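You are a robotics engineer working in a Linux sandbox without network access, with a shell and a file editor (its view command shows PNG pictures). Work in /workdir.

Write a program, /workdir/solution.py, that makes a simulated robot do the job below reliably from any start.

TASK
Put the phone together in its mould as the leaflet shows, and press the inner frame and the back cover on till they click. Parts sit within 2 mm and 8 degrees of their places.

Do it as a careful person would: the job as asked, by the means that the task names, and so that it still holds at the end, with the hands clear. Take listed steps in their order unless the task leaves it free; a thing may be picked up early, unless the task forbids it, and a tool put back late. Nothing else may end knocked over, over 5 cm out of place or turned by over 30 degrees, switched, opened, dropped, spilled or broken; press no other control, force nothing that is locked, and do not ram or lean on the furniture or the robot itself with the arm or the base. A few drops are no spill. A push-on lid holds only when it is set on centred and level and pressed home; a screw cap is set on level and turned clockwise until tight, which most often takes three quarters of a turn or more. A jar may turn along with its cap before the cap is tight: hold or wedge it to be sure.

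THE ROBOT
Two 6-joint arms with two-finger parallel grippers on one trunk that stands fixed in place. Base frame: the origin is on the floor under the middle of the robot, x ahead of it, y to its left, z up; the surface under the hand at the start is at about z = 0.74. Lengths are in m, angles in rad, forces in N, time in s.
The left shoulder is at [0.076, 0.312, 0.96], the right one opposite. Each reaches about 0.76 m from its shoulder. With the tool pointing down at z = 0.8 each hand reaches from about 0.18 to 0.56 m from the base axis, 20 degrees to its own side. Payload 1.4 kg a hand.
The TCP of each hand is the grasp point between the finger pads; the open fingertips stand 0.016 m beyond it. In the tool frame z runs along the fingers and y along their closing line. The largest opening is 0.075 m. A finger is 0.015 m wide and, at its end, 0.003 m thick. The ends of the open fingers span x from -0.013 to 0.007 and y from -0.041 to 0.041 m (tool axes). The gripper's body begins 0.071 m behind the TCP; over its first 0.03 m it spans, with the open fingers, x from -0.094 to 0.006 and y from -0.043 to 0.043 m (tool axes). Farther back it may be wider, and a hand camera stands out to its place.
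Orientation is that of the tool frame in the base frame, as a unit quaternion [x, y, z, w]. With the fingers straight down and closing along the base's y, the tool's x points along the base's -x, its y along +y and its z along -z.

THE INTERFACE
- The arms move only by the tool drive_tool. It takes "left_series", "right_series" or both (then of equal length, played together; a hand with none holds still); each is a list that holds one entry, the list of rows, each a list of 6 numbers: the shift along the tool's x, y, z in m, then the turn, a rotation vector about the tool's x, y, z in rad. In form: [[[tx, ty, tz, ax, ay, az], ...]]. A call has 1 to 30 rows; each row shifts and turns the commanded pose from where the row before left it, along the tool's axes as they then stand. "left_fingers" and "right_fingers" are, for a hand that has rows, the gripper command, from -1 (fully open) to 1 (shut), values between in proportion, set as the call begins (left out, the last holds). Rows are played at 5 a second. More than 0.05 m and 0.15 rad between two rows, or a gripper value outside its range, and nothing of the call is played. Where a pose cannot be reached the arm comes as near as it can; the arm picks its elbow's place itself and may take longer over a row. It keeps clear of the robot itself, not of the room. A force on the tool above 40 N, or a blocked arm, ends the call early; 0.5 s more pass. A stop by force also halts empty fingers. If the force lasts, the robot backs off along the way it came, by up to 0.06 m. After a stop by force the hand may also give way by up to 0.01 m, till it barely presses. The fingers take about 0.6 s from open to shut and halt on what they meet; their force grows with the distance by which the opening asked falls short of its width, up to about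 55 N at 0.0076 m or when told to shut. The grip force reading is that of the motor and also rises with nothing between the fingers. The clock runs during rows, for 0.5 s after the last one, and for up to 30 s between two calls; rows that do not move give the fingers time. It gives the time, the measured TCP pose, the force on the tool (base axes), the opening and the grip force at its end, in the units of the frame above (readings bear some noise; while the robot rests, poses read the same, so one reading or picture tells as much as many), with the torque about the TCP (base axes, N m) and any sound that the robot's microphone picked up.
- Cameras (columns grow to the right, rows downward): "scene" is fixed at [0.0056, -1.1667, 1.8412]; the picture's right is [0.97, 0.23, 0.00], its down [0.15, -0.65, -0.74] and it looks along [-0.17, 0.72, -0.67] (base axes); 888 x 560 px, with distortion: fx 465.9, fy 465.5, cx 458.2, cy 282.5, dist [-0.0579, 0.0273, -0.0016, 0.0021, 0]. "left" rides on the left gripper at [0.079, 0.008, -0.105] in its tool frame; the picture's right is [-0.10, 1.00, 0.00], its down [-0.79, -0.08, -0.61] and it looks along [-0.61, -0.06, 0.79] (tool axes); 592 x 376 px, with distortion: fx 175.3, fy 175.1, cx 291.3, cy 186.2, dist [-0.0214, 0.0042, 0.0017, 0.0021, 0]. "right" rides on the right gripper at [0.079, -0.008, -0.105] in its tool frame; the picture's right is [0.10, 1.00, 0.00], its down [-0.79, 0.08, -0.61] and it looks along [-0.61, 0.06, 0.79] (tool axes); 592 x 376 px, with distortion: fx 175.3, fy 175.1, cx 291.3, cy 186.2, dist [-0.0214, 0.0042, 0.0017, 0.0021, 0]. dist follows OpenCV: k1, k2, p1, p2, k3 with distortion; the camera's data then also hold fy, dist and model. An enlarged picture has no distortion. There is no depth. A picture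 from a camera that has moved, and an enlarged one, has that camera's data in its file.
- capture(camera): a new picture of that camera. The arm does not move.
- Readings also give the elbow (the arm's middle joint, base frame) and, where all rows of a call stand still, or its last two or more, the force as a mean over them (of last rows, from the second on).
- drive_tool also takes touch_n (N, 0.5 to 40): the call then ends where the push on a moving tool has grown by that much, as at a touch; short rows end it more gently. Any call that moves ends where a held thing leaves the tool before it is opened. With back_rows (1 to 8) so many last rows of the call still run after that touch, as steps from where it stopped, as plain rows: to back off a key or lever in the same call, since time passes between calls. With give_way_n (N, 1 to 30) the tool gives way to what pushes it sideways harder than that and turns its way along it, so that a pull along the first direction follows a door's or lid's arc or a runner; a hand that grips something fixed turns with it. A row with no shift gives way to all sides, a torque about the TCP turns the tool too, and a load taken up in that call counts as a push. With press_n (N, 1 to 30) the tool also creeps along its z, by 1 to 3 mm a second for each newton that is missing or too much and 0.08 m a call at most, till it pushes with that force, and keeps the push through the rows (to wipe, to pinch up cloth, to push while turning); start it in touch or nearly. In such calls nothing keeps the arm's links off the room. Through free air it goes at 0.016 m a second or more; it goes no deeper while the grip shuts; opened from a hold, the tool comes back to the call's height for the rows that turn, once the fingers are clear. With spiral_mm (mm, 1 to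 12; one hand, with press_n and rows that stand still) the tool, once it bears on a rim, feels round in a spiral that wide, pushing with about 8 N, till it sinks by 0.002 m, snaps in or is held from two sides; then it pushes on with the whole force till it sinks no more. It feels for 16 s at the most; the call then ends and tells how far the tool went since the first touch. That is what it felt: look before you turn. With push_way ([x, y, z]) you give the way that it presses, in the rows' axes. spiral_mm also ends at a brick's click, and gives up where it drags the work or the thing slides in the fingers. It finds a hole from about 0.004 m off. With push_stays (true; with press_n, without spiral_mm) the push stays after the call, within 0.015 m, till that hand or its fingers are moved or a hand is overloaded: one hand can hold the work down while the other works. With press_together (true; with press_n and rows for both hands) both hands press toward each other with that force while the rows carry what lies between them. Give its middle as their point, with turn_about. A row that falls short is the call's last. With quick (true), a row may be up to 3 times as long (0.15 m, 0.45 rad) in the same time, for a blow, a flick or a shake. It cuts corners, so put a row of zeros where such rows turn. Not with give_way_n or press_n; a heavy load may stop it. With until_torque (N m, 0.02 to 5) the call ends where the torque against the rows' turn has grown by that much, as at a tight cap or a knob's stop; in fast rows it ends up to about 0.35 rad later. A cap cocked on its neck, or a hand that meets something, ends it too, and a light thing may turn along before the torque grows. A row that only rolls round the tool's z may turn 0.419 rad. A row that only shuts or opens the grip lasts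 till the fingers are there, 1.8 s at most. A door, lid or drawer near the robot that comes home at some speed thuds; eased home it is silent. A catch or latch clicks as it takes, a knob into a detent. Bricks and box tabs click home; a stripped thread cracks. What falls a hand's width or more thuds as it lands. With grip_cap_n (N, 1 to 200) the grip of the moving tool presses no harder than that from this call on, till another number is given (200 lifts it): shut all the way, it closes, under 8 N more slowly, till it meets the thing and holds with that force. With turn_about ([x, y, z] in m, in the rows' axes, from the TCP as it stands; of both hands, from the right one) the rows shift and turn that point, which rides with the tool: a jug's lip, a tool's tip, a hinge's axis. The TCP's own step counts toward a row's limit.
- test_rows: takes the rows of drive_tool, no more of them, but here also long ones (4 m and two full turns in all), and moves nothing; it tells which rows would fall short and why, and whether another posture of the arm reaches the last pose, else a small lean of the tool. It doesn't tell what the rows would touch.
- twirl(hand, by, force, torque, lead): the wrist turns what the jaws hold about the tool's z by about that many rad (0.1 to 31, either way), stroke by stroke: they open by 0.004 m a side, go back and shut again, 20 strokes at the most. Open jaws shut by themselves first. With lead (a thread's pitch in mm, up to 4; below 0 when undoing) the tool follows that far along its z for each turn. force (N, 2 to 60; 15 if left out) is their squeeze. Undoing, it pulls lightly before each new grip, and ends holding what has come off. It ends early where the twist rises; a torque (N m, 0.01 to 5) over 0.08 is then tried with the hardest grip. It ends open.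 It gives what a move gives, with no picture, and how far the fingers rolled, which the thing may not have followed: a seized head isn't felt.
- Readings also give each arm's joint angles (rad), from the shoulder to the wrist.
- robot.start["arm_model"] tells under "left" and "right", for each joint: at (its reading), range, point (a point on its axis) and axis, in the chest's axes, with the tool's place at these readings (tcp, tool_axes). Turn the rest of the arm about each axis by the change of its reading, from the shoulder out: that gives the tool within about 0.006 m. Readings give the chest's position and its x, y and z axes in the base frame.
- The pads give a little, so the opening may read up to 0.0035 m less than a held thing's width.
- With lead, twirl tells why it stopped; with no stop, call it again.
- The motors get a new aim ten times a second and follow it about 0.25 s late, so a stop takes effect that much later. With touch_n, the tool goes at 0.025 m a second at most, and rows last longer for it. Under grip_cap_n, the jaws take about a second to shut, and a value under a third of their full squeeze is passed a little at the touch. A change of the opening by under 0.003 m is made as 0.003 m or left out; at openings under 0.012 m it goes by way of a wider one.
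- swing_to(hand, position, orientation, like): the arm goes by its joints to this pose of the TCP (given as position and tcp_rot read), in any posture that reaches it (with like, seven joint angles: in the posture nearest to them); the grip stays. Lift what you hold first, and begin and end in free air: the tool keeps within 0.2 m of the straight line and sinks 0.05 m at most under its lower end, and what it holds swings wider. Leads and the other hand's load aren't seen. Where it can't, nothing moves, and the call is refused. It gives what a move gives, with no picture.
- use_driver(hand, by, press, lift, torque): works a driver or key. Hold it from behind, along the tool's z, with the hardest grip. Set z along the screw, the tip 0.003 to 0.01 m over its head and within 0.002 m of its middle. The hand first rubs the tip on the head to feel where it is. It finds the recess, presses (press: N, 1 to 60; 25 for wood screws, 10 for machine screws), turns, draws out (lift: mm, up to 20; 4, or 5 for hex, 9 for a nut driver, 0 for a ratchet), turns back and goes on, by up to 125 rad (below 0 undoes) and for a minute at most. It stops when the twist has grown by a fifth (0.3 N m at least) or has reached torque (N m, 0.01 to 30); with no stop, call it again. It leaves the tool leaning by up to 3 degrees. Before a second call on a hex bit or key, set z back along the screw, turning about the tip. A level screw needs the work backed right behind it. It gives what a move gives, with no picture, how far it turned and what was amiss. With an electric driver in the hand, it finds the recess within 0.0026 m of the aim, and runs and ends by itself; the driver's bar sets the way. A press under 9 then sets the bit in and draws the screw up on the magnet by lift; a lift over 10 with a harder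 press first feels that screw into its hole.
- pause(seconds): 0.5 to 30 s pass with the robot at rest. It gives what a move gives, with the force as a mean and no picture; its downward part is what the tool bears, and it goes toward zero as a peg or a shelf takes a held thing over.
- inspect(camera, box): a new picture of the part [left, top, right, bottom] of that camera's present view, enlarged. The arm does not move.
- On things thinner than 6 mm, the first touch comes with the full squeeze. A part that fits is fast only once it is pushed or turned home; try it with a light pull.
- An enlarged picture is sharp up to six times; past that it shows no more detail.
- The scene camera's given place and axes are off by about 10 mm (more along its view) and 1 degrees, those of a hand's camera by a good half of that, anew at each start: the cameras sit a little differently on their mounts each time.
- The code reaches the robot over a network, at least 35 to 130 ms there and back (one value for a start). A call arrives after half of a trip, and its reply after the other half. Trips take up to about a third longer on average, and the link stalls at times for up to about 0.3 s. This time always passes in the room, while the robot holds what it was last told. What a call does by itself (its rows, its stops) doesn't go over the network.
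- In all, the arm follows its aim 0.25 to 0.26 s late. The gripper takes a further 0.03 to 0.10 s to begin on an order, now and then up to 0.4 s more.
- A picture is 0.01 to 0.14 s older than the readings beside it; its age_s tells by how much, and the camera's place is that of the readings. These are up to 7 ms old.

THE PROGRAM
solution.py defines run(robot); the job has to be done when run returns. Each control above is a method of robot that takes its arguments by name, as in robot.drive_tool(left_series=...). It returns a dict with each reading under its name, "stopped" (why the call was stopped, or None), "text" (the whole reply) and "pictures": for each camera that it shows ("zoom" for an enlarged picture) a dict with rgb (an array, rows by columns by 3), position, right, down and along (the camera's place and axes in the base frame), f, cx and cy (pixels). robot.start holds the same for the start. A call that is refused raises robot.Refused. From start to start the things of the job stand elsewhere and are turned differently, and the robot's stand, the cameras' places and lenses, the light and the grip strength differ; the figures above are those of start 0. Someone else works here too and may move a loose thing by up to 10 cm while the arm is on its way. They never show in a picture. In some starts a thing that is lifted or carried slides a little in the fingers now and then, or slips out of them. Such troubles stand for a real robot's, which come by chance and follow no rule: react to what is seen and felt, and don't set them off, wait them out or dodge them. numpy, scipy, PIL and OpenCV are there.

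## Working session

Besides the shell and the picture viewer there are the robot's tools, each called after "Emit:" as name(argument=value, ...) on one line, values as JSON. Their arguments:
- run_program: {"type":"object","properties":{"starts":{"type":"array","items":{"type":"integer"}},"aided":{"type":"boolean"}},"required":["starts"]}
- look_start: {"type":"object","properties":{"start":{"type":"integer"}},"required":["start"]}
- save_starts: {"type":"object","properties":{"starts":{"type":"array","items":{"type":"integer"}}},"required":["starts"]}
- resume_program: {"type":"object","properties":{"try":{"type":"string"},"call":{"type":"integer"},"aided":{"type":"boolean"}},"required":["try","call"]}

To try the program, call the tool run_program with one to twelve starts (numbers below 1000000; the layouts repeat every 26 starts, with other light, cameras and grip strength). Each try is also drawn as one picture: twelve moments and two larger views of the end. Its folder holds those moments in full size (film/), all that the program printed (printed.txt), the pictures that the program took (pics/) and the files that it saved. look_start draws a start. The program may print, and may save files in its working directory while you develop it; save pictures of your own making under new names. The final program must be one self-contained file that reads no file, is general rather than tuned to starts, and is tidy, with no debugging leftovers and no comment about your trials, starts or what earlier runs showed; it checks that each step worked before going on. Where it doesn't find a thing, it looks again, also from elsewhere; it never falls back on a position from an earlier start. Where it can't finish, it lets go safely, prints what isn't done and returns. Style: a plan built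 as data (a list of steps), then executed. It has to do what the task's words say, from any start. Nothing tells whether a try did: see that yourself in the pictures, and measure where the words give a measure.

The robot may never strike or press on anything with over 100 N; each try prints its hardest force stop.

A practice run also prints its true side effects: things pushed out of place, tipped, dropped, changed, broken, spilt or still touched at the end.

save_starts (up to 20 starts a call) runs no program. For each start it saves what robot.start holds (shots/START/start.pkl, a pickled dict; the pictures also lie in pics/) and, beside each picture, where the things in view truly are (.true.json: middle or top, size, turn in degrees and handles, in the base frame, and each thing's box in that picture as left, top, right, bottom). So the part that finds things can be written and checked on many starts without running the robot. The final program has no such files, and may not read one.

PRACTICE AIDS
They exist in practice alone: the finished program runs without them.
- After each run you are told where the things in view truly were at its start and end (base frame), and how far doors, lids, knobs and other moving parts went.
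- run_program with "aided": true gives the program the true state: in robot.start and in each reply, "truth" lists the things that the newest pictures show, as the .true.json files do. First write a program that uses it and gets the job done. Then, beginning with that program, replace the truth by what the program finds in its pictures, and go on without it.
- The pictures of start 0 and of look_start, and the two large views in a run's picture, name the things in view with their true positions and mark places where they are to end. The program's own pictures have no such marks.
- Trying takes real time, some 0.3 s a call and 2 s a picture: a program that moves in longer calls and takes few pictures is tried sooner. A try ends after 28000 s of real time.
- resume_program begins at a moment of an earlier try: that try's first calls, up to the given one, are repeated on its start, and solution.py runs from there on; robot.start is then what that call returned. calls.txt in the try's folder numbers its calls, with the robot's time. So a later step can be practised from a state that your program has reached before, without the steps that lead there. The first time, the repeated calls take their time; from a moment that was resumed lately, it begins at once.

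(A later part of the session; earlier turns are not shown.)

```bash
cd /workdir; cat src/50_bench.py
```

```text
# ---------------------------------------------------------------- the bench as the cameras see it

TRANSIT = 21.0    # the height at which the fingertips pass over everything on the mat


def raised(T, height):
    return pose((0, 0, height)) @ T


def at_transit(tool):
    return raised(tool, TRANSIT - carry(tool, (0, 0, TIP))[2])


def levelled(T, z):
    return flat(*T[:2, 3], z, yaw_of(T))


def lies_flat(part, T):
    return np.abs(T[2, :2]) @ part.size[:2] < 1.5


class Bench:
    """Keeps track of the arms, the mould and the parts."""
    SPOTS = [[(0, 0), (-140, 0), (140, 0)], [(-190, -90), (0, -90), (190, -90)], [(190, 90), (0, 90), (-190, 90)]]

    def __init__(self, robot):
        self.robot, self.belief = robot, Belief()
        self.poses = self.belief.poses
        self.belief.put("mat", np.eye(4), np.zeros(6))
        self.mats = self.find_mats()
        self.arms = [Arm(robot, side, self.mats[0]) for side in ("right", "left")]
        self.active, self.mould_known, self.was_low = None, False, False
        self.loose, self.fitted, self.stands = set(), set(), {}
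        # The part in the active hand, how it was taken, its pose in the tool's frame, and how it then looked.
        self.held = self.grip = self.in_hand = self.held_view = None

    @property
    def mould(self):
        return self.poses["mould"]

    def seat(self, part):
        return self.mould @ part.seat

    def over_mould(self, point, margin=0.0):
        return self.mould_known and (np.abs(carry(inv(self.mould), point)[:2]) < (75 + margin, 34 + margin)).all()

    def known_parts(self):
        return {part: self.seat(part) if part in self.fitted else self.poses[part]
                for part in PARTS if part in self.fitted | self.loose}

    def part_solids(self, without=None):
        return [part.solid @ inv(T) for part, T in self.known_parts().items() if part is not without]

    def obstacles(self, without=None):
        return GROUND + list(self.stands.values()) + placed(WALLS + GUIDES, self.mould) + self.part_solids(without)

    # -- taking bearings

    def find_mats(self):
        """Rough work frames from the first pictures, the likeliest first."""
        found = []
        for name, data in self.robot.start["pictures"].items():
            eye = from_axes([data["right"], data["down"], data["along"]], 1000 * np.array(data["position"]))
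            solids = [] if name == "scene" else placed(hand_solids(WIDEST), inv(camera_mount(name)))
            found.append(Sight([Picture(data)], inv(eye), solids).locate(
                MAT_EDGE, MAT_PAINT, np.array([450.0, 0]), 420, 740 - TABLE, np.arange(-np.pi, 0, 3 * DEG), 0.08)[0])
        return [f.T for f in sorted(found, key=lambda f: -f.share)]

    def acquire(self, arm):
        """Finds the mat with this arm's camera, and how that camera sits."""
        known, calibrated = [other.errors.frame() for other in self.arms if other.sighted], False
        for point, frame in itertools.product(((0, 0), (70, -40), (-70, -40), (0, 60)), known + self.mats):
            arm.errors = Errors(arm.chain, frame)
            arm.go(self.viewpoint(arm, point, 150))
            calibrated = calibrated or arm.calibrate()
            arm.fingers(WIDEST)
            eye = inv(arm.tool @ arm.mount)
            sight = Sight([arm.picture(carry(eye, area(-330, 330, -220, 220, MAT)))], eye, arm.solids)
            rough = sight.locate(MAT_EDGE, MAT_PAINT, np.zeros(2), 150, 0, np.arange(-20, 21) * DEG, 0.12)[0].T
            starts = [rough @ pose((x, y, 0)) for x in range(-70, 71, 35) for y in (-35, 0, 35)] + [np.eye(4)]
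            found = max((sight.fit(MAT_EDGE, T, [30, 30, 10, 0.04, 0.04, 0.1], narrowing(25, 0.8), grain=0.5)
                         for T in starts), key=lambda f: f.count)
            if calibrated and found.share > 0.85 and found.count > 150:
                arm.errors, arm.sighted = Errors(arm.chain, levelled(frame @ found.T, frame[2, 3])), True
                self.belief.reset(arm, Errors.DOUBT)
                self.belief.expect(arm, "mat")
                self.belief.learn(arm, "mat", arm.mount @ eye @ found.T, found.doubt)
                return
        raise Trouble("the mat was not found")

    def blinds(self):
        """What hides things from the active camera, in its frame."""
        arm = self.active
        return arm.solids + (placed([hull(self.held.box(0.8))], inv(arm.mount) @ self.in_hand) if self.held else [])

    def shown(self, thing, model, camera=None):
        """What the active camera, where it is or at another pose, would see of a thing's edges."""
        arm, T = self.active, self.poses[thing]
        camera = arm.tool @ arm.mount if camera is None else camera
        eye = camera[:3, 3]
        points = carry(T, model.seen_from(carry(inv(T), eye)))
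        guides = placed(GUIDES, self.mould) if self.mould_known else []
        seen = carry(inv(camera), points)
        return model[arm.in_view(seen) & ~hidden(seen, np.zeros(3), self.blinds())
                     & ~hidden(points, eye, guides, -0.3) & ~hidden(points, eye, self.part_solids(thing), 0.7)]

    def observe(self, sight, thing, model, reach, grain=0.1, share=0.6, shift=0.0):
        """Corrects the belief and the sight by a thing that shows where it is due, or a shift from there, if it does."""
        if len(model.cues) < 12:
            return False
        arm, T = self.active, self.poses[thing]
        doubt = self.belief.expect(arm, thing)
        if shift:
            found = sight.seek(model, T, doubt, reach, grain, shift)
        else:
            found = sight.fit(model, T, doubt, narrowing(reach), grain=grain)
        if found.share < share or found.count < 12:
            return False
        self.belief.learn(arm, thing, arm.mount @ sight.T @ found.T, found.doubt)
        sight.T = inv(arm.tool @ arm.mount)
        return True

    def sight(self, points, details):
        """Pictures of some points together, and of further sets of points enlarged."""
        arm = self.active
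        if len(points) < 25:
            raise Trouble("the camera has nothing to take its bearings from")
        eye = inv(arm.tool @ arm.mount)
        return Sight([arm.picture(carry(eye, p), 6) for p in (points, *details)], eye, self.blinds())

    def bearings_by_mould(self, details):
        model = self.shown("mould", MOULD + CHASSIS)
        sight = self.sight(carry(self.mould, model.corners[:, 0]), details)
        if not self.observe(sight, "mould", model, 1, share=0.5, shift=2):
            self.mould_known = False
            raise Trouble("the mould is not where it was")
        self.observe(sight, "mat", self.shown("mat", MAT_EDGE), 1, 0.5, 0.7)
        return sight

    def bearings_by_mat(self, details, target):
        """Fits all that lies on the mat as one, and then each thing by itself."""
        marks = [("mat", MAT_EDGE, 0.5)] + [("mould", MOULD, 0.25)] * self.mould_known
        marks += [(part, part.edges.thinned(20 + int(sum(part.size) / 2)), 0.35) for part in PARTS if part in self.loose]
        whole = join(self.shown(thing, model).moved(self.poses[thing]) for thing, model, _ in marks)
        sight = self.sight(whole.corners[:, 0], details)
        if not self.observe(sight, "mat", whole, 2, 0.6, 0.45, shift=1):
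            raise Trouble("the mat was not made out")
        for thing, model, grain in marks + [("mat", RULER, 0.25)]:
            if thing in self.loose:
                self.belief.blur(thing, (0.1, 0.1, 0, 0, 0, 0.002))
            if thing is not target:
                self.observe(sight, thing, self.shown(thing, model), 1.2, grain, 0.65)
        return sight

    def look(self, *details, target=None, reach=3.0):
        """Takes the active hand's bearings, and those of a part that lies within reach of its pose."""
        arm = self.active
        self.belief.blur(arm, arm.errors.drift(arm.q))
        middle = self.poses[target][:3, 3] if target else arm.tip
        by_mould = self.over_mould(middle, 17) and arm.tip[2] < 80
        if target:
            details = [carry(self.poses[target], target.box(reach + 2))]
        if self.mould_known:
            low = by_mould and arm.tip[2] < TRANSIT - 6
            self.belief.blur("mould", np.array([1, 1, 0, 0, 0, 0.007]) * (0.3 if low or self.was_low else 0.05))
            self.was_low = low
        sight = self.bearings_by_mould(details) if by_mould else self.bearings_by_mat(details, target)
        if target:
            model = self.shown(target, target.marks if self.over_mould(middle) else target.edges)
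            if not self.observe(sight, target, model, 1, 0.15, 0.75, reach / 3):
                self.belief.blur(target, (2, 2, 0, 0, 0, 0.06 if target.symmetry else 0))
                if not self.observe(sight, target, model, 1, 0.15, 0.55, reach / 3):
                    self.loose.discard(target)
                    self.fitted.discard(target)
                    raise Trouble(f"the {target.name} is not where it was")
        sight.solids = arm.solids
        return sight

    def suppose(self, part, T, shift, height, tilt, turn):
        """Starts afresh on a part's pose, with these doubts."""
        self.belief.put(part, T, [shift, shift, height, tilt, tilt, turn if part.symmetry else 0])

    # -- getting about

    def use(self, arm):
        if arm is not self.active:
            self.park()
            self.active = arm
        if not arm.sighted:
            self.acquire(arm)
        return arm

    def park(self):
        arm, self.active = self.active, None
        if arm:
            if arm.sighted:
                self.rise(arm, 70)
            rest = arm.chain.solve(pose((250, np.sign(arm.chain.points[0, 1]) * 440, 970)) @ DOWN)
            arm.follow(arm.path(arm.q, rest, 40))

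    def rise(self, arm, height):
        """Straight up, till the fingertips are at least at this height."""
        if arm.tip[2] < height - 3:
            first = [raised(arm.tool, k) for k in (1.5, 4, 8) if arm.tip[2] + k < min(height - 2, 18)]
            arm.go(*map(arm.within_reach, first + [raised(arm.tool, height - arm.tip[2])]), step=15)

    def travel(self, goal):
        """Up, across and down to a tool pose."""
        arm = self.active
        tip = carry(goal, (0, 0, TIP))
        if np.linalg.norm(tip[:2] - arm.tip[:2]) > 6 or np.linalg.norm(twist(inv(goal) @ arm.tool)[3:]) > 0.1:
            self.rise(arm, TRANSIT)
            arm.go(arm.within_reach(raised(goal, max(TRANSIT - tip[2], 0))), arch=0.2)
            if tip[2] >= TRANSIT - 3:
                return
        arm.go(goal, step=7)

    def viewpoint(self, arm, point, height):
        """A tool pose with the fingertips at about this height from which the camera has a clear view of a point."""
        axis = carry(inv(arm.errors.frame()), arm.chain.points[0])[:2]
        out = np.array(point[:2]) - axis
        distance = np.clip(np.linalg.norm(out) - 0.38 * (height + 121) + 79, 200, 420)
        tilt = max(np.arctan2(np.linalg.norm(out) - distance + 79, height + 121) - 21 * DEG, 0)
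        above = flat(*(axis + unit(out) * distance), height + TIP, np.arctan2(out[1], out[0]))
        return arm.within_reach(above @ pose(turn=(0, -0.8 * tilt, 0)) @ DOWN)

    def nearest_arm(self, point):
        frame = next((arm.errors.frame() for arm in self.arms if arm.sighted), self.mats[0])
        return min(self.arms, key=lambda arm: np.linalg.norm((carry(frame, (*point[:2], 0)) - arm.chain.points[0])[:2])
                   - 40 * (arm is self.active))

    # -- finding things

    def survey(self, x, y):
        """A sight of the bench round a point, with that point. It also finds the mould, if that is wanted and there."""
        arm = self.active if self.held else self.use(self.nearest_arm((x, y)))
        self.travel(self.viewpoint(arm, (x, y), 150))
        if not self.held:
            arm.fingers(WIDEST)
        sight = self.look(*[area(x, x + 115 * a, y, y + 125 * b, PEDESTAL, 2) for a, b in CORNERS])
        if not self.mould_known:
            self.spot_mould(sight, np.array([x, y], float))
        return sight, np.array([x, y], float)

    def spot_mould(self, sight, middle):
        fits, doubt = [], [10, 10, 1, 0.005, 0.005, 0.1]
        rough = sight.locate(PLATE, PLATE_PAINT, middle, 170, 0, np.arange(-np.pi / 2, np.pi / 2, 2 * DEG), 0.3)[0].T
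        for T in (rough, rough @ flat(0, 0, 0, np.pi)):
            T = sight.fit(MOULD, T, doubt, narrowing(5, 0.8)).T
            fits.append(sight.fit(MOULD + CHASSIS, T, doubt, (0.7, 0.5, 0.4)))
        if "mould" in self.poses:
            best = max(fits, key=lambda f: np.cos(yaw_of(f.T) - yaw_of(self.mould)))
        else:
            best = max(fits, key=lambda f: f.count)
        if best.count > 150:
            self.belief.put("mould", levelled(best.T, 0), [3, 3, 0, 0, 0, 0.02])
            self.mould_known = self.observe(sight, "mould", self.shown("mould", MOULD), 2, 0.2, shift=1)

    def find_mould(self):
        for spot in ((0, 0), (-90, -30), (90, -30), (0, 70), (0, -90)):
            if not self.mould_known:
                self.survey(*spot)
        if not self.mould_known:
            raise Trouble("the mould was not found")

    def candidates(self, part, surveys, turn, height):
        """Where the part may lie, the likeliest first. Its turn and height may be off from those on its stand by so much."""
        model, found = part.edges, []
        scale = np.clip(30 / model.radius, 0.5, 1.8)
        step, turn = 1.5 / scale / model.radius, min(turn, np.pi / part.symmetry) if part.symmetry else 0
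        yaws = yaw_of(self.mould) + np.arange(-turn, turn + step / 2, step)
        paint = part.paint + [(BLUE, ring(part.size[0] + 7, part.size[1] + 7, 0))]
        for (sight, middle), corner in itertools.product(surveys, CORNERS):
            found += [(sight, f) for f in sight.locate(model, paint, middle + 60 * np.array(corner), 62, PEDESTAL, yaws, scale)]
        others = [T[:2, 3] for other, T in self.known_parts().items() if other is not part]
        found = [(sight, f) for sight, f in found if all(np.linalg.norm(f.T[:2, 3] - other) > 5 for other in others)]
        fits = []
        for sight, rough in sorted(found, key=lambda pair: -pair[1].share)[:8]:
            ray = rough.T[:3, :3].T @ unit(sight.eye - rough.T[:3, 3])
            along = np.r_[ray * height / ray[2], 0, 0, 0]
            doubt = covariance([1.2, 1.2, 0.1, 0.005, 0.005, 0.05 if part.symmetry else 1e-4]) + np.outer(along, along)
            fine = sight.seek(model, rough.T, doubt, 1)
            if all(np.linalg.norm(fine.T[:2, 3] - f.T[:2, 3]) > 3 for f in fits):
                fits.append(Fit(fine.T, (rough.share + fine.share) / 2))
        return sorted(fits, key=lambda f: -f.share)

    def take_stock(self):
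        """Finds the mould, and the parts that lie on their stands."""
        surveys = [self.survey(*spot) for spot in self.SPOTS[0]]
        self.find_mould()
        for part in sorted(PARTS, key=lambda part: -np.prod(part.size)):
            found = self.candidates(part, surveys, 12 * DEG, 0.3)
            if found and found[0].share > 0.6:
                self.suppose(part, levelled(found[0].T, PEDESTAL), 1, 0, 0, 0.03)
                self.stands[part] = block(0, 0, *np.multiply(part.size[:2], 0.75), MAT - PEDESTAL, 0) @ inv(self.poses[part])
                self.loose.add(part)

    def find(self, part):
        """Looks for a part that may lie anyhow: first round where it was last, then all over the mat."""
        last, barren = [[self.poses[part][:2, 3]]] if part in self.poses else [], []
        for spots in last + self.SPOTS:
            surveys = [self.survey(*spot) for spot in spots]
            self.find_mould()
            for found in self.candidates(part, surveys, np.pi, 6)[:2]:
                if found.share > 0.45 and all(np.linalg.norm(found.T[:2, 3] - spot) > 4 for spot in barren):
                    barren.append(found.T[:2, 3])
                    if self.confirm(part, found.T):
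                        return
        raise Trouble(f"the {part.name} was not found")

    def confirm(self, part, T):
        """Whether a close look bears out that the part lies near T; if so, it is taken to lie where it was seen."""
        self.suppose(part, T, 2.5, 5, 0.08, 0.05)
        try:
            T = self.examine(part, 4)
        except Trouble:
            return False
        level = min((TABLE, MAT, PEDESTAL, 0), key=lambda z: abs(z - T[2, 3]))
        if abs(level - T[2, 3]) < 1.4 and lies_flat(part, T):
            self.suppose(part, levelled(T, level), 1, 0, 0, 0.02)
        self.loose.add(part)
        return True

    def examine(self, part, reach):
        """Measures a part from two sides."""
        middle = self.poses[part][:3, 3]
        if not self.active or np.linalg.norm(self.active.tip[:2] - middle[:2]) > max(part.size) / 2 + 8:
            self.travel(self.viewpoint(self.use(self.nearest_arm(middle)), middle, TRANSIT + 10))
        arm = self.active
        self.rise(arm, TRANSIT)
        arm.fingers(WIDEST)
        first = unit(self.look(target=part, reach=reach).eye - middle)

        def worth(T):
            camera = T @ arm.mount
            count = len(self.shown(part, part.marks.thinned(30), camera).cues)
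            bearings = len(self.shown("mould", MOULD, camera).cues) if self.over_mould(middle) else 1
            ray = unit(camera[:3, 3] - middle)
            return count * bearings * ray[2] * min(np.linalg.norm(ray - first), 0.45) * (arm.room(T) > 0.1)
        ways = [(70 * np.cos(a), 70 * np.sin(a), 0) for a in np.arange(0, 360, 30) * DEG]
        self.travel(max((pose(way) @ arm.tool for way in ways), key=worth))
        self.look(target=part, reach=reach / 2)
        return self.poses[part]
```

```bash
cd /workdir; cat src/60_job.py
```

```text
# ---------------------------------------------------------------- handling the parts

@dataclass
class Grip:
    """In a part's frame: spot, level between the fingertips with y across the jaws, and the tool's pose there."""
    spot: np.ndarray
    tool: np.ndarray
    width: float
    depth: float
    cost: float
    arm: Arm = None


def leaning(pitch, roll=0.0, width=0.0):
    """A tool pose over the origin that leans forward and aside, with the higher fingertip level with it."""
    return (pose((8 * np.sin(pitch), 0, FRONT * np.sin(pitch) - width / 2 * abs(np.sin(roll))), (roll, 0, 0))
            @ pose(turn=(0, -pitch, 0)) @ pose((0, 0, TIP)) @ DOWN)


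def lean_cost(degrees):
    return 0.06 * degrees + 0.004 * degrees ** 2


def grips(part):
    """All ways of taking a part, each with how awkward it is."""
    for (rank, (x, y, *size, low, top)), quarter in itertools.product(enumerate(part.holds), range(4)):
        length, width = size[quarter % 2], size[1 - quarter % 2]
        if width > WIDEST - 4.5 or rank and quarter % 2 == 0:
            continue
        for pitch, roll in itertools.product(range(0, 37, 3), (0, -2, 2, -4, 4) if width > 50 else (0,)):
            lean = leaning(pitch * DEG, roll * DEG, width)
            for share in np.linspace(-0.4, 0.4, 9):
                spot = flat(x, y, low, quarter * np.pi / 2) @ pose((share * length, 0, 0))
                cost = lean_cost(pitch) + 0.5 * abs(roll) + 6 * abs(share) + (width > 69) + 4 * rank
                yield Grip(spot, spot @ lean, width, top - low, cost)


class Hands(Bench):
    """Carries out the steps. Each goes on from wherever an earlier attempt at it has left things."""
    SPARE = 4.0    # the least by which the fingers open wider than a part that they go for

    # -- choosing a grip

    def lying(self, part):
        """The pose of a loose part, without a tilt that is too slight to be sure of."""
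        T = self.poses[part]
        return levelled(T, T[2, 3]) if lies_flat(part, T) else T

    def lift_at_part(self, part, grip, spare, solids):
        points = finger_points(grip.width, min(grip.width + spare, WIDEST))
        return lift_over(carry(self.lying(part) @ grip.tool, points), solids, 0.5, 0.35)

    def lift_at_seat(self, part, tool, width, spare, solids):
        """How far above its seat the fingers can open round a part. tool: their pose in the part's frame."""
        points = finger_points(width, min(width + spare, WIDEST))
        return max(lift_over(carry(self.seat(part) @ tool, points), solids, 0.6, 0.6), part.hover)

    def choose_grip(self, part):
        options, solids = [], self.obstacles(part)
        for grip in grips(part):
            lift = self.lift_at_part(part, grip, self.SPARE, solids)
            if grip.depth - lift > 0.7:
                grip.spot, grip.tool = raised(grip.spot, lift), raised(grip.tool, lift)
                grip.cost += 4 * lift + self.lift_at_seat(part, grip.tool, grip.width, 2.5, solids)
                options.append(grip)
        best = Grip(None, None, 0, 0, np.inf)
        for grip, arm in itertools.product(sorted(options, key=lambda grip: grip.cost), self.arms):
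            cost = grip.cost + 0.3 * (arm is not self.active)
            for T, weight in ((self.lying(part), 0.6), (self.seat(part), 1)):
                if cost + 2 < best.cost:
                    cost += weight * arm.strain(raised(T @ grip.tool, 12))
                else:
                    cost = np.inf
            if cost < best.cost:
                best = replace(grip, cost=cost, arm=arm)
        if not best.arm:
            self.loose.remove(part)
            raise Trouble(f"there is no way to take the {part.name}")
        return best

    # -- taking and putting

    def home_in(self, aim, points, tolerance, look):
        """Hops till a look bears out that points lie within tolerance of where they belong. aim() gives
        the pose that is wanted for their frame, and how that frame rides with the tool."""
        arm = self.active

        def miss():
            goal, riding = aim()
            return (np.abs(carry(inv(goal) @ arm.tool @ riding, points) - points) / tolerance).max()

        def wanted(height):
            goal, riding = aim()
            return raised(goal, height) @ inv(riding)
        arm.go(wanted(8), step=7)
        arm.hop(wanted(4))
        look()
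        for count in range(48):
            arm.hop(wanted(0))
            limit = 1 + count / 70
            if miss() < limit or count % 10 == 9:
                look()
                if miss() < 1.25 * limit:
                    return
        raise Trouble("the hand did not come to rest where it should")

    def pick(self, part):
        grip, solids = self.choose_grip(part), self.obstacles(part)
        arm, tips = self.use(grip.arm), inv(grip.tool) @ grip.spot
        self.travel(at_transit(self.lying(part) @ grip.tool))
        spare = next((s for s in (20, 14, 10, 7) if self.lift_at_part(part, grip, s + 3, solids) < 0.1), self.SPARE)
        arm.fingers(min(grip.width + spare, WIDEST))
        self.look(target=part, reach=5)
        self.home_in(lambda: (self.lying(part) @ grip.spot, tips), area(-3, 3, -grip.width / 2, grip.width / 2, 0, 2),
                     (1.1 + grip.width / 50, 0.8 + grip.width / 100, 0.5), lambda: self.look(target=part))
        T = self.lying(part)
        self.loose.remove(part)
        arm.grip()
        if abs(arm.opening + 1 - grip.width) > 1.5:
            raise Trouble(f"the fingers did not shut on the {part.name}")
        self.suppose(part, T, 1, *((0.05, 0.01) if lies_flat(part, T) else (0.5, 0.08)), 0.04)
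        sight = self.look(target=part)
        self.held, self.grip, self.in_hand = part, grip, inv(arm.tool) @ self.poses[part]
        self.held_view = self.view_of_held(sight).T

    def view_of_held(self, sight):
        """How the held part seems to have slid and turned about the fingertips."""
        tips = pose((0, 0, TIP))
        model, T = self.held.marks.moved(inv(tips) @ self.in_hand), self.active.tool @ tips
        found = sight.seek(model, T, [1.2, 0.05, 1.2, 0.002, 0.03, 0.002], 0.8)
        return replace(found, T=inv(T) @ found.T)

    def see_held(self):
        """Takes bearings, and keeps track of the part in the fingers."""
        tips = pose((0, 0, TIP))
        sight = self.look(carry(self.active.tool @ self.in_hand, self.held.box(4)))
        found = self.view_of_held(sight)
        if found.share < 0.45 or not self.holding():
            raise Trouble(f"the {self.held.name} has slipped")
        change = found.T @ inv(self.held_view)
        doubt = 2 * found.doubt + covariance([0.1, 0.1, 0.1, 0.005, 0.005, 0.005])
        if twist(change) @ np.linalg.solve(doubt, twist(change)) > 16:
            self.in_hand = tips @ change @ inv(tips) @ self.in_hand
            self.held_view = self.view_of_held(sight).T

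    def holding(self):
        return abs(self.active.opening + 1 - self.grip.width) < 2

    def place(self, part):
        arm, width = self.active, self.grip.width
        self.travel(at_transit(self.seat(part) @ inv(self.in_hand)))
        self.see_held()

        def lift(spare=2.5):
            return self.lift_at_seat(part, inv(self.in_hand), width, spare, self.obstacles(part))
        self.home_in(lambda: (raised(self.seat(part), lift() + 0.3), self.in_hand), part.box()[:4],
                     (0.8, 0.8, 1.3) if part.proud else (0.45, 0.45, 1.0), self.see_held)
        self.let_go(next((spare for spare in (8, 5) if lift(spare + 2) <= lift()), 2))
        self.fitted.add(part)
        for arm in self.arms:
            arm.clicks = 0

    def let_go(self, spare):
        self.poses[self.held], self.held = self.active.tool @ self.in_hand, None
        self.active.fingers(min(np.ceil(self.grip.width + spare), WIDEST))

    def put_back(self):
        """Sets the held part down where it was taken."""
        arm, tool = self.active, self.poses[self.held] @ inv(self.in_hand)
        self.travel(at_transit(tool))
        arm.go(raised(tool, 6), step=7)
        arm.hop(raised(tool, 1))
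        self.let_go(8)

    # -- seeing parts home

    def offset(self, part):
        """Measures a part in the mould: its pose relative to its seat."""
        self.suppose(part, raised(self.seat(part), part.proud), 1, 1,
                     min(2 / min(part.size[:2]), 0.15), min(1 / max(part.size), 0.06))
        T = self.examine(part, 3)
        return inv(self.seat(part)) @ T

    def bear_on(self, part, point, opening, forces, least_pitch):
        """Sets the fingertips on a point in the frame of a part's seat, and pushes with forces given in that frame."""
        options, guides = [], placed(GUIDES, self.mould)
        for arm, quarter, pitch in itertools.product(self.arms, range(0, 4, 2 if opening else 1), range(least_pitch, 34, 3)):
            tool = flat(*point, quarter * np.pi / 2) @ pose((FRONT - 8 * np.sin(pitch * DEG), 0, 0)) @ leaning(pitch * DEG)
            T = self.seat(part) @ tool
            cost = lean_cost(pitch) + arm.strain(raised(T, 12)) + 0.3 * (arm is not self.active)
            options.append((cost + 5 * lift_over(carry(T, finger_points(opening, opening)), guides, 0.8, 0.5), arm, tool))
        _, arm, tool = min(options, key=lambda option: option[0])
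        self.use(arm)
        self.travel(at_transit(self.seat(part) @ tool))
        arm.fingers(opening)
        self.look()
        touch = inv(tool) @ pose(point)
        self.home_in(lambda: (self.seat(part) @ pose(np.add(point, (0, 0, 1.5))), touch),
                     area(0, 0, -opening / 2, opening / 2, 0, 2), (1, 0.8, 1.5), self.look)
        arm.go(raised(self.seat(part) @ tool, -1), step=1.5, free=False)
        arm.push(carry(self.seat(part), point), np.array(forces) @ self.mould[:3, :3].T)
        self.rise(arm, TRANSIT)

    def coax(self, part, offset):
        """With the shut fingers on its top, slides a part that rests on a rib toward its seat."""
        way = -unit(offset[:2, 3])
        self.bear_on(part, carry(offset, part.top), 0, [(0, 0, -5), (*(4.5 * way), -6), (0, 0, -7)], 9)

    def secure(self, part):
        """Makes sure that a part that was let go over its place lies in it."""
        for attempt in range(3):
            offset, corners = self.offset(part), part.box()[:4]
            moved = carry(offset, corners) - corners - (0, 0, part.proud)
            aside, above = np.abs(moved[:, :2]).max(), moved[:, 2].max()
            if max(aside, above) < 1.1 + 0.2 * attempt + 0.4 * bool(part.proud):
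                return
            if aside > 5 or attempt == 2:
                break
            self.coax(part, offset)
        self.fitted.remove(part)
        self.loose.add(part)
        raise Trouble(f"the {part.name} does not lie in its place")

    # -- the steps

    def lay(self, part):
        self.find_mould()
        if part not in self.known_parts() and part is not self.held:
            self.find(part)
            if np.abs(carry(inv(self.seat(part)) @ self.poses[part], part.box()) - part.box()).max() < 4:
                self.loose.remove(part)
                self.fitted.add(part)
        if part in self.loose:
            self.pick(part)
        if part is self.held:
            self.place(part)
        self.secure(part)

    def check(self, *parts):
        """Looks once more at parts that lie in the mould, and sees to those that no longer seem to be in place."""
        self.find_mould()
        middle = self.mould[:3, 3]
        self.travel(self.viewpoint(self.use(self.nearest_arm(middle)), middle, 60))
        self.active.fingers(WIDEST)
        sight = self.look(*[carry(self.mould, area(x - 27, x + 27, -32, 32, RIB_TOP, 2)) for x in (-48, 0, 50)])
        for part in parts:
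            found = sight.seek(part.marks, self.seat(part), [0.8, 0.8, 0.05, 0.005, 0.005, 0.02 if part.symmetry else 1e-4], 0.8)
            if part not in self.fitted or found.share < 0.55 or np.abs((found.T - self.seat(part))[:2, 3]).max() > 1.2:
                self.lay(part)

    def press(self, part, opening):
        """Presses a part on in its middle, with the fingers so far apart."""
        self.find_mould()
        if not any(arm.clicks for arm in self.arms):
            self.bear_on(part, (0, 0, part.size[2] + part.proud), opening, [(0, 0, -force) for force in (16, 24, 30, 34, 37)], 0)
        if not any(arm.clicks for arm in self.arms):
            raise Trouble(f"the {part.name} has not clicked")

    def recover(self, attempt):
        """Gets the active hand clear after trouble. It keeps a part that is still in its grip, but not for long."""
        arm = self.active
        if not arm or not arm.sighted:
            return
        if self.held and not self.holding():
            self.let_go(self.SPARE)
        if not self.held and arm.tip[2] < TRANSIT - 3 and arm.opening > 3:
            arm.fingers(min(arm.opening + 4, WIDEST))
        self.rise(arm, TRANSIT)
        if self.held and attempt % 3 == 2:
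            self.put_back()
            self.rise(arm, TRANSIT)


# ---------------------------------------------------------------- the job

@dataclass
class Step:
    text: str
    action: object
    arguments: tuple = ()


PLAN = [
    Step("find the mould and the parts", Hands.take_stock),
    *[Step(f"lay the {part.name} in", Hands.lay, (part,)) for part in INNER_PARTS],
    Step("check the inner parts", Hands.check, tuple(INNER_PARTS)),
    Step("lay the inner frame on", Hands.lay, (FRAME,)),
    Step("press the inner frame on", Hands.press, (FRAME, 63.5)),
    Step("lay the back cover on", Hands.lay, (COVER,)),
    Step("press the back cover on", Hands.press, (COVER, 0)),
]
ATTEMPTS = 9


def succeeds(robot, action, *arguments):
    try:
        action(*arguments)
    except (Trouble, robot.Refused, np.linalg.LinAlgError) as trouble:
        print("Trouble:", trouble)
        return False
    return True


def carry_out(robot, hands, step):
    for attempt in range(ATTEMPTS):
        if succeeds(robot, step.action, hands, *step.arguments):
            return True
        succeeds(robot, hands.recover, attempt)
    return False


def run(robot):
    hands, left = Hands(robot), list(PLAN)
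    for arm in hands.arms:
        hands.active = arm
        succeeds(robot, hands.park)
    while left and carry_out(robot, hands, left[0]):
        left.pop(0)
    if hands.held and not succeeds(robot, hands.put_back):
        succeeds(robot, hands.let_go, 8)
    succeeds(robot, hands.park)
    print("Not done: " + "; ".join(step.text for step in left) if left else "The phone is put together.")
```

```bash
cd /workdir; cat src/90_dev.py; cat dev/v.py; cat dev/build.py
```

```text
import pickle, time, traceback, copy, base64, zlib
np.set_printoptions(precision=2, suppress=True, linewidth=220)
D6 = np.array([1, 1, 1, 1 / DEG, 1 / DEG, 1 / DEG])
LOG, LOOKS, CALLS, FITS, BENCH, PENDING = [], [], [0], [None], [None], []


def show(w):
    if isinstance(w, (float, np.floating)):
        return "%.2f" % w
    if isinstance(w, np.ndarray) and w.shape == (6,):
        return "[" + " ".join("%.2f" % v for v in w * D6) + "]"
    if isinstance(w, (list, tuple)):
        return "(" + " ".join(show(v) for v in w) + ")"
    if isinstance(w, Part):
        return w.name
    return str(w)


def note(*words):
    LOG.append(" ".join(show(w) for w in words))
    with open("log.txt", "a") as f:
        f.write(LOG[-1] + "\n")


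def around(cls, name):
    def deco(f):
        if hasattr(cls, name):
            inner = getattr(cls, name)
            setattr(cls, name, functools.wraps(inner)(lambda self, *a, **k: f(lambda: inner(self, *a, **k), self, *a, **k)))
    return deco


@around(Sight, "fit")
def _(call, self, model, *a, **k):
    found = call()
    FITS[0] = (model, found, self.T.copy())
    return found


@around(Sight, "seek")
def _(call, self, model, *a, **k):
    found = call()
    FITS[0] = (model, found, self.T.copy())
    return found


@around(Bench, "__init__")
def _(call, self, robot):
    BENCH[0] = self
    call()


@around(Bench, "sight")
def _(call, self, *a):
    sight, arm = call(), self.active
    LOOKS.append(dict(T=sight.T.copy(), solids=sight.solids, pictures=[
        dict(f=p.f, cx=p.centre[0], cy=p.centre[1], png=cv2.imencode(".jpg", p.rgb.astype(np.uint8), [cv2.IMWRITE_JPEG_QUALITY, 96, cv2.IMWRITE_JPEG_SAMPLING_FACTOR, cv2.IMWRITE_JPEG_SAMPLING_FACTOR_444])[1]) for p in sight.pictures],
        mount=arm.mount, side=arm.side, opening=arm.opening, q=arm.q, held=self.held and self.held.name, in_hand=self.in_hand,
        fits=[], fitted=[p.name for p in self.fitted], loose={p.name: self.poses[p] for p in self.loose}, call=CALLS[0]))
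    return sight


def keep_fit(name, ok=True):
    if FITS[0] and LOOKS:
        model, found, eye = FITS[0]
        LOOKS[-1]["fits"].append(dict(name=name, ok=ok, model={k: v.astype(np.float32) if v.dtype == float else v for k, v in vars(model).items()} if name not in ("mat", "mould") else None,
                                      found=vars(found), eye=eye))


@around(Bench, "observe")
def _(call, self, sight, thing, model, *a, **k):
    FITS[0] = None
    ok = call()
    if FITS[0]:
        f = FITS[0][1]
        target = isinstance(thing, Part) and len(a) == 4
        if target or not isinstance(thing, Part):
            keep_fit(show(thing), ok)
            name = show(thing)[:3]
            if thing == "mat":
                name = "rul" if (model.cues == STROKE).all() else "mat" if (model.cues == COOL).all() else "all"
            elif thing == "mould" and not (model.cues == WARM).any():
                name = "cha"
            PENDING.append("%s%s %.2f/%d" % ("" if ok else "!", name, f.share, f.count) + (" " + show(twist(self.poses[thing] if ok else f.T)) if target else ""))
        else:
            PENDING.append("+" if ok else "-")
    return ok


@around(Bench, "look")
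def _(call, self, *a, **k):
    arm = self.active
    before, mould = arm.tip, self.poses.get("mould")
    PENDING.clear()
    try:
        return call()
    finally:
        moved = np.linalg.norm((self.mould - mould)[:2, 3]) if mould is not None else 0
        if LOOKS:
            LOOKS[-1].update(tool=arm.tool, mould=self.poses.get("mould"))
        note(f"  L{len(LOOKS) - 1}{arm.side[0]} t{NOW[0]:.0f} c{CALLS[0]} tip", arm.tip.round(1), "d", (arm.tip - before).round(1), " ".join(PENDING).replace("+ ", "+").replace("- ", "-"), "MOULD MOVED %.1f" % moved if moved > .4 else "")


@around(Bench, "acquire")
def _(call, self, arm):
    call()
    note("acquire", arm.side, twist(inv(camera_mount(arm.side)) @ arm.mount), twist(arm.errors.frame()), "c", CALLS[0])


@around(Bench, "spot_mould")
def _(call, self, *a):
    call()
    note("MOULD", self.mould_known, twist(self.mould) if self.mould_known else "")


@around(Bench, "candidates")
def _(call, self, part, *a):
    found = call()
    note("cand", part, [(f.share, *f.T[:3, 3], yaw_of(f.T) / DEG) for f in found[:3]])
    return found


@around(Hands, "choose_grip")
def _(call, self, part):
    t = time.process_time()
    grip = call()
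    lean = twist(inv(grip.spot) @ grip.tool @ DOWN) * D6
    elbows = [grip.arm.errors.posture(T @ grip.tool)[2] for T in (self.lying(part), self.seat(part))]
    note("PICK", part, grip.arm.side, "spot", twist(grip.spot), "roll/pitch", lean[3:5].round(0), "elbows", elbows, "cost", grip.cost, "cpu", time.process_time() - t, "c", CALLS[0])
    self.dev_grip = (part, grip)
    return grip


@around(Arm, "grip")
def _(call, self):
    b = BENCH[0]
    part, grip = b.dev_grip
    miss = twist(inv(b.lying(part) @ grip.spot) @ self.tool @ inv(grip.tool) @ grip.spot)
    call()
    note("  CLOSED at", miss, "opening", self.opening, "of", grip.width)


@around(Hands, "let_go")
def _(call, self, spare):
    note("  RELEASE", self.held, twist(inv(self.seat(self.held)) @ self.active.tool @ self.in_hand), "spare", spare, "c", CALLS[0])
    call()


HOPS = []


@around(Arm, "hop")
def _(call, self, T):
    call()
    tips = pose((0, 0, TIP))
    HOPS.append((CALLS[0], self.side, self.q, self.posture(T), self.bias, (self.tool @ tips - T @ tips)[:3, 3]))


@around(Hands, "home_in")
def _(call, self, *a):
    n = len(HOPS)
    try:
        call()
    finally:
        e = np.array([h[-1] for h in HOPS[n:]]).reshape(-1, 3)
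        note("  HOPS", len(e), "first", e[:1].round(1).ravel(), "rms", np.sqrt((e[1:] ** 2).mean(0)).round(1) if len(e) > 1 else "", "bias", str((self.active.bias / DEG).round(1)))


@around(Arm, "push")
def _(call, self, *a):
    c = CALLS[0]
    call()
    note("  PUSH clicks", self.clicks, "calls", CALLS[0] - c, "tip", self.tip.round(1))


@around(Arm, "take_aim")
def _(call, self):
    note("  AIM", self.side, "c", CALLS[0])
    call()


@around(Hands, "view_of_held")
def _(call, self, sight):
    f = call()
    keep_fit("held")
    note("     held %.2f/%d" % (f.share, f.count), self.active.opening, twist(f.T), "to seat", twist(inv(self.seat(self.held)) @ self.active.tool @ self.in_hand))
    return f


@around(Hands, "see_held")
def _(call, self):
    before = self.in_hand
    call()
    if self.in_hand is not before:
        note("  SLID", twist(inv(before) @ self.in_hand))


@around(Hands, "pick")
def _(call, self, part):
    call()
    grip = self.grip
    note("  IN HAND", twist(inv(grip.spot) @ inv(self.in_hand) @ inv(grip.tool) @ grip.spot))


@around(Hands, "offset")
def _(call, self, part):
    T = call()
    sd = np.sqrt(np.diag(self.belief.P[self.belief.slots[part], self.belief.slots[part]]))
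    note("  OFFSET", part, twist(T), "sd z", sd[2], "c", CALLS[0])
    return T


@around(Hands, "coax")
def _(call, self, part, offset):
    note("  COAX", part)
    call()


@around(Hands, "lay")
def _(call, self, part):
    save_state(self, part.name)
    return call()


@around(Hands, "press")
def _(call, self, part, opening):
    save_state(self, "press " + part.name)
    return call()


@around(Hands, "check")
def _(call, self, *parts):
    save_state(self, "check")
    return call()


for step in PLAN:
    step.action = getattr(Hands, step.action.__name__)
NOW = [0]


def trouble_init(self, text):
    Exception.__init__(self, text)
    note("TROUBLE", text, "c", CALLS[0])


Trouble.__init__ = trouble_init


class Counting:
    def __init__(self, robot):
        self.robot, self.start, self.Refused = robot, robot.start, robot.Refused

    def __getattr__(self, name):
        def call(**arguments):
            CALLS[0] += 1
            reply = getattr(self.robot, name)(**arguments)
            NOW[0] = reply.get("time_s", NOW[0])
            if reply.get("heard"):
                note("  HEARD", reply["heard"], "c", CALLS[0])
            return reply
        return call


def all_parts():
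    return {p.name: p for p in INNER_PARTS + [FRAME, COVER]}


class Saver(pickle.Pickler):
    def persistent_id(self, x):
        if isinstance(x, Counting):
            return "robot"
        if isinstance(x, Part):
            return "part:" + x.name
        if isinstance(x, type) and globals().get(x.__name__) is x and x.__module__ == Part.__module__:
            return "class:" + x.__name__


def save_state(bench, tag=""):
    for arm in bench.arms:
        arm.lens = dict(arm.lens, rgb=np.zeros(arm.lens["rgb"].shape[:2] + (0,), np.uint8))
    with open(f"state_{CALLS[0]}.pkl", "wb") as f:
        Saver(f, 2).dump(bench)
    note("STATE", tag, CALLS[0])


def load_state(robot, data, calls):
    import io

    class Loader(pickle.Unpickler):
        def persistent_load(self, x):
            return robot if x == "robot" else all_parts()[x[5:]] if x.startswith("part:") else globals()[x[6:]]
    CALLS[0] = calls
    BENCH[0] = Loader(io.BytesIO(zlib.decompress(base64.b64decode(data)))).load()
    return BENCH[0]


STATE, plain_run, EXPERIMENT = None, run, None


def run(robot):
    robot = Counting(robot)
    try:
        if STATE:
            EXPERIMENT(load_state(robot, *STATE))
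        else:
            plain_run(robot)
    except Exception:
        note(traceback.format_exc())
    finally:
        note("END calls", CALLS[0], "cpu", time.process_time())
        pickle.dump(LOOKS, open("looks.pkl", "wb"))
        pickle.dump(HOPS, open("hops.pkl", "wb"))
        print("\n".join(l[-200:] for l in LOG if l.startswith("Traceback")))
"""v.py run k1 k2 ... : close-ups of looks (k = last picture, k.i picture i)"""
from common import *
PARTS={p.name:p for p in INNER_PARTS+[FRAME,COVER]}
def load(run):
    L=pickle.load(open(glob.glob(f'runs/{run}*/looks.pkl')[0] if not run.endswith('pkl') else run,'rb'))
    return L
def pics(l): return [Picture(dict(p,rgb=cv2.imdecode(p['png'],1))) for p in l['pictures']]
if __name__=='__main__':
    ims=[];plain='-p' in sys.argv;K=2 if '-2' in sys.argv else 1
    for a in [a for a in sys.argv[1:] if a[0]!='-']:
        if '_' in a: L=load(a);continue
        k,_,i=a.partition('.');l=L[int(k)];p=pics(l)[int(i or -1)]
        im=cv2.resize(p.rgb.astype(np.uint8),None,fx=K,fy=K,interpolation=cv2.INTER_CUBIC)
        if not plain:
            for q in l['fits']:
                if q['model']: draw(p,Edges(**q['model']),q['eye']@q['found']['T'],(),(255,0,0),im,K)
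                elif i=='0': draw(p,MAT_EDGE if q['name']=='mat' else MOULD,q['eye']@q['found']['T'],l['solids'],(0,255,0),im,K)
        cv2.putText(im,a,(3,16),0,.6,(255,255,0),2);ims.append(im)
    sheet(ims,'pics/a.png',3 if K==1 else 2)
"""build.py [exp.py] [run call] : builds solution.py for development"""
import sys,glob,base64,zlib
a=sys.argv[1:]
s=''.join(open(f).read() for f in sorted(glob.glob('/workdir/src/*.py')))
if a and a[0].endswith('.py'): s+='\n\n'+open(a.pop(0)).read()
if a:
    d=open(glob.glob(f'/workdir/runs/{a[0]}*/state_{a[1]}.pkl')[0],'rb').read()
    s+=f'\nSTATE = ({base64.b64encode(zlib.compress(d))!r}, {a[1]})\n'
open('/workdir/solution.py','w').write(s)
compile(s,'solution.py','exec')
print(len(s))
```

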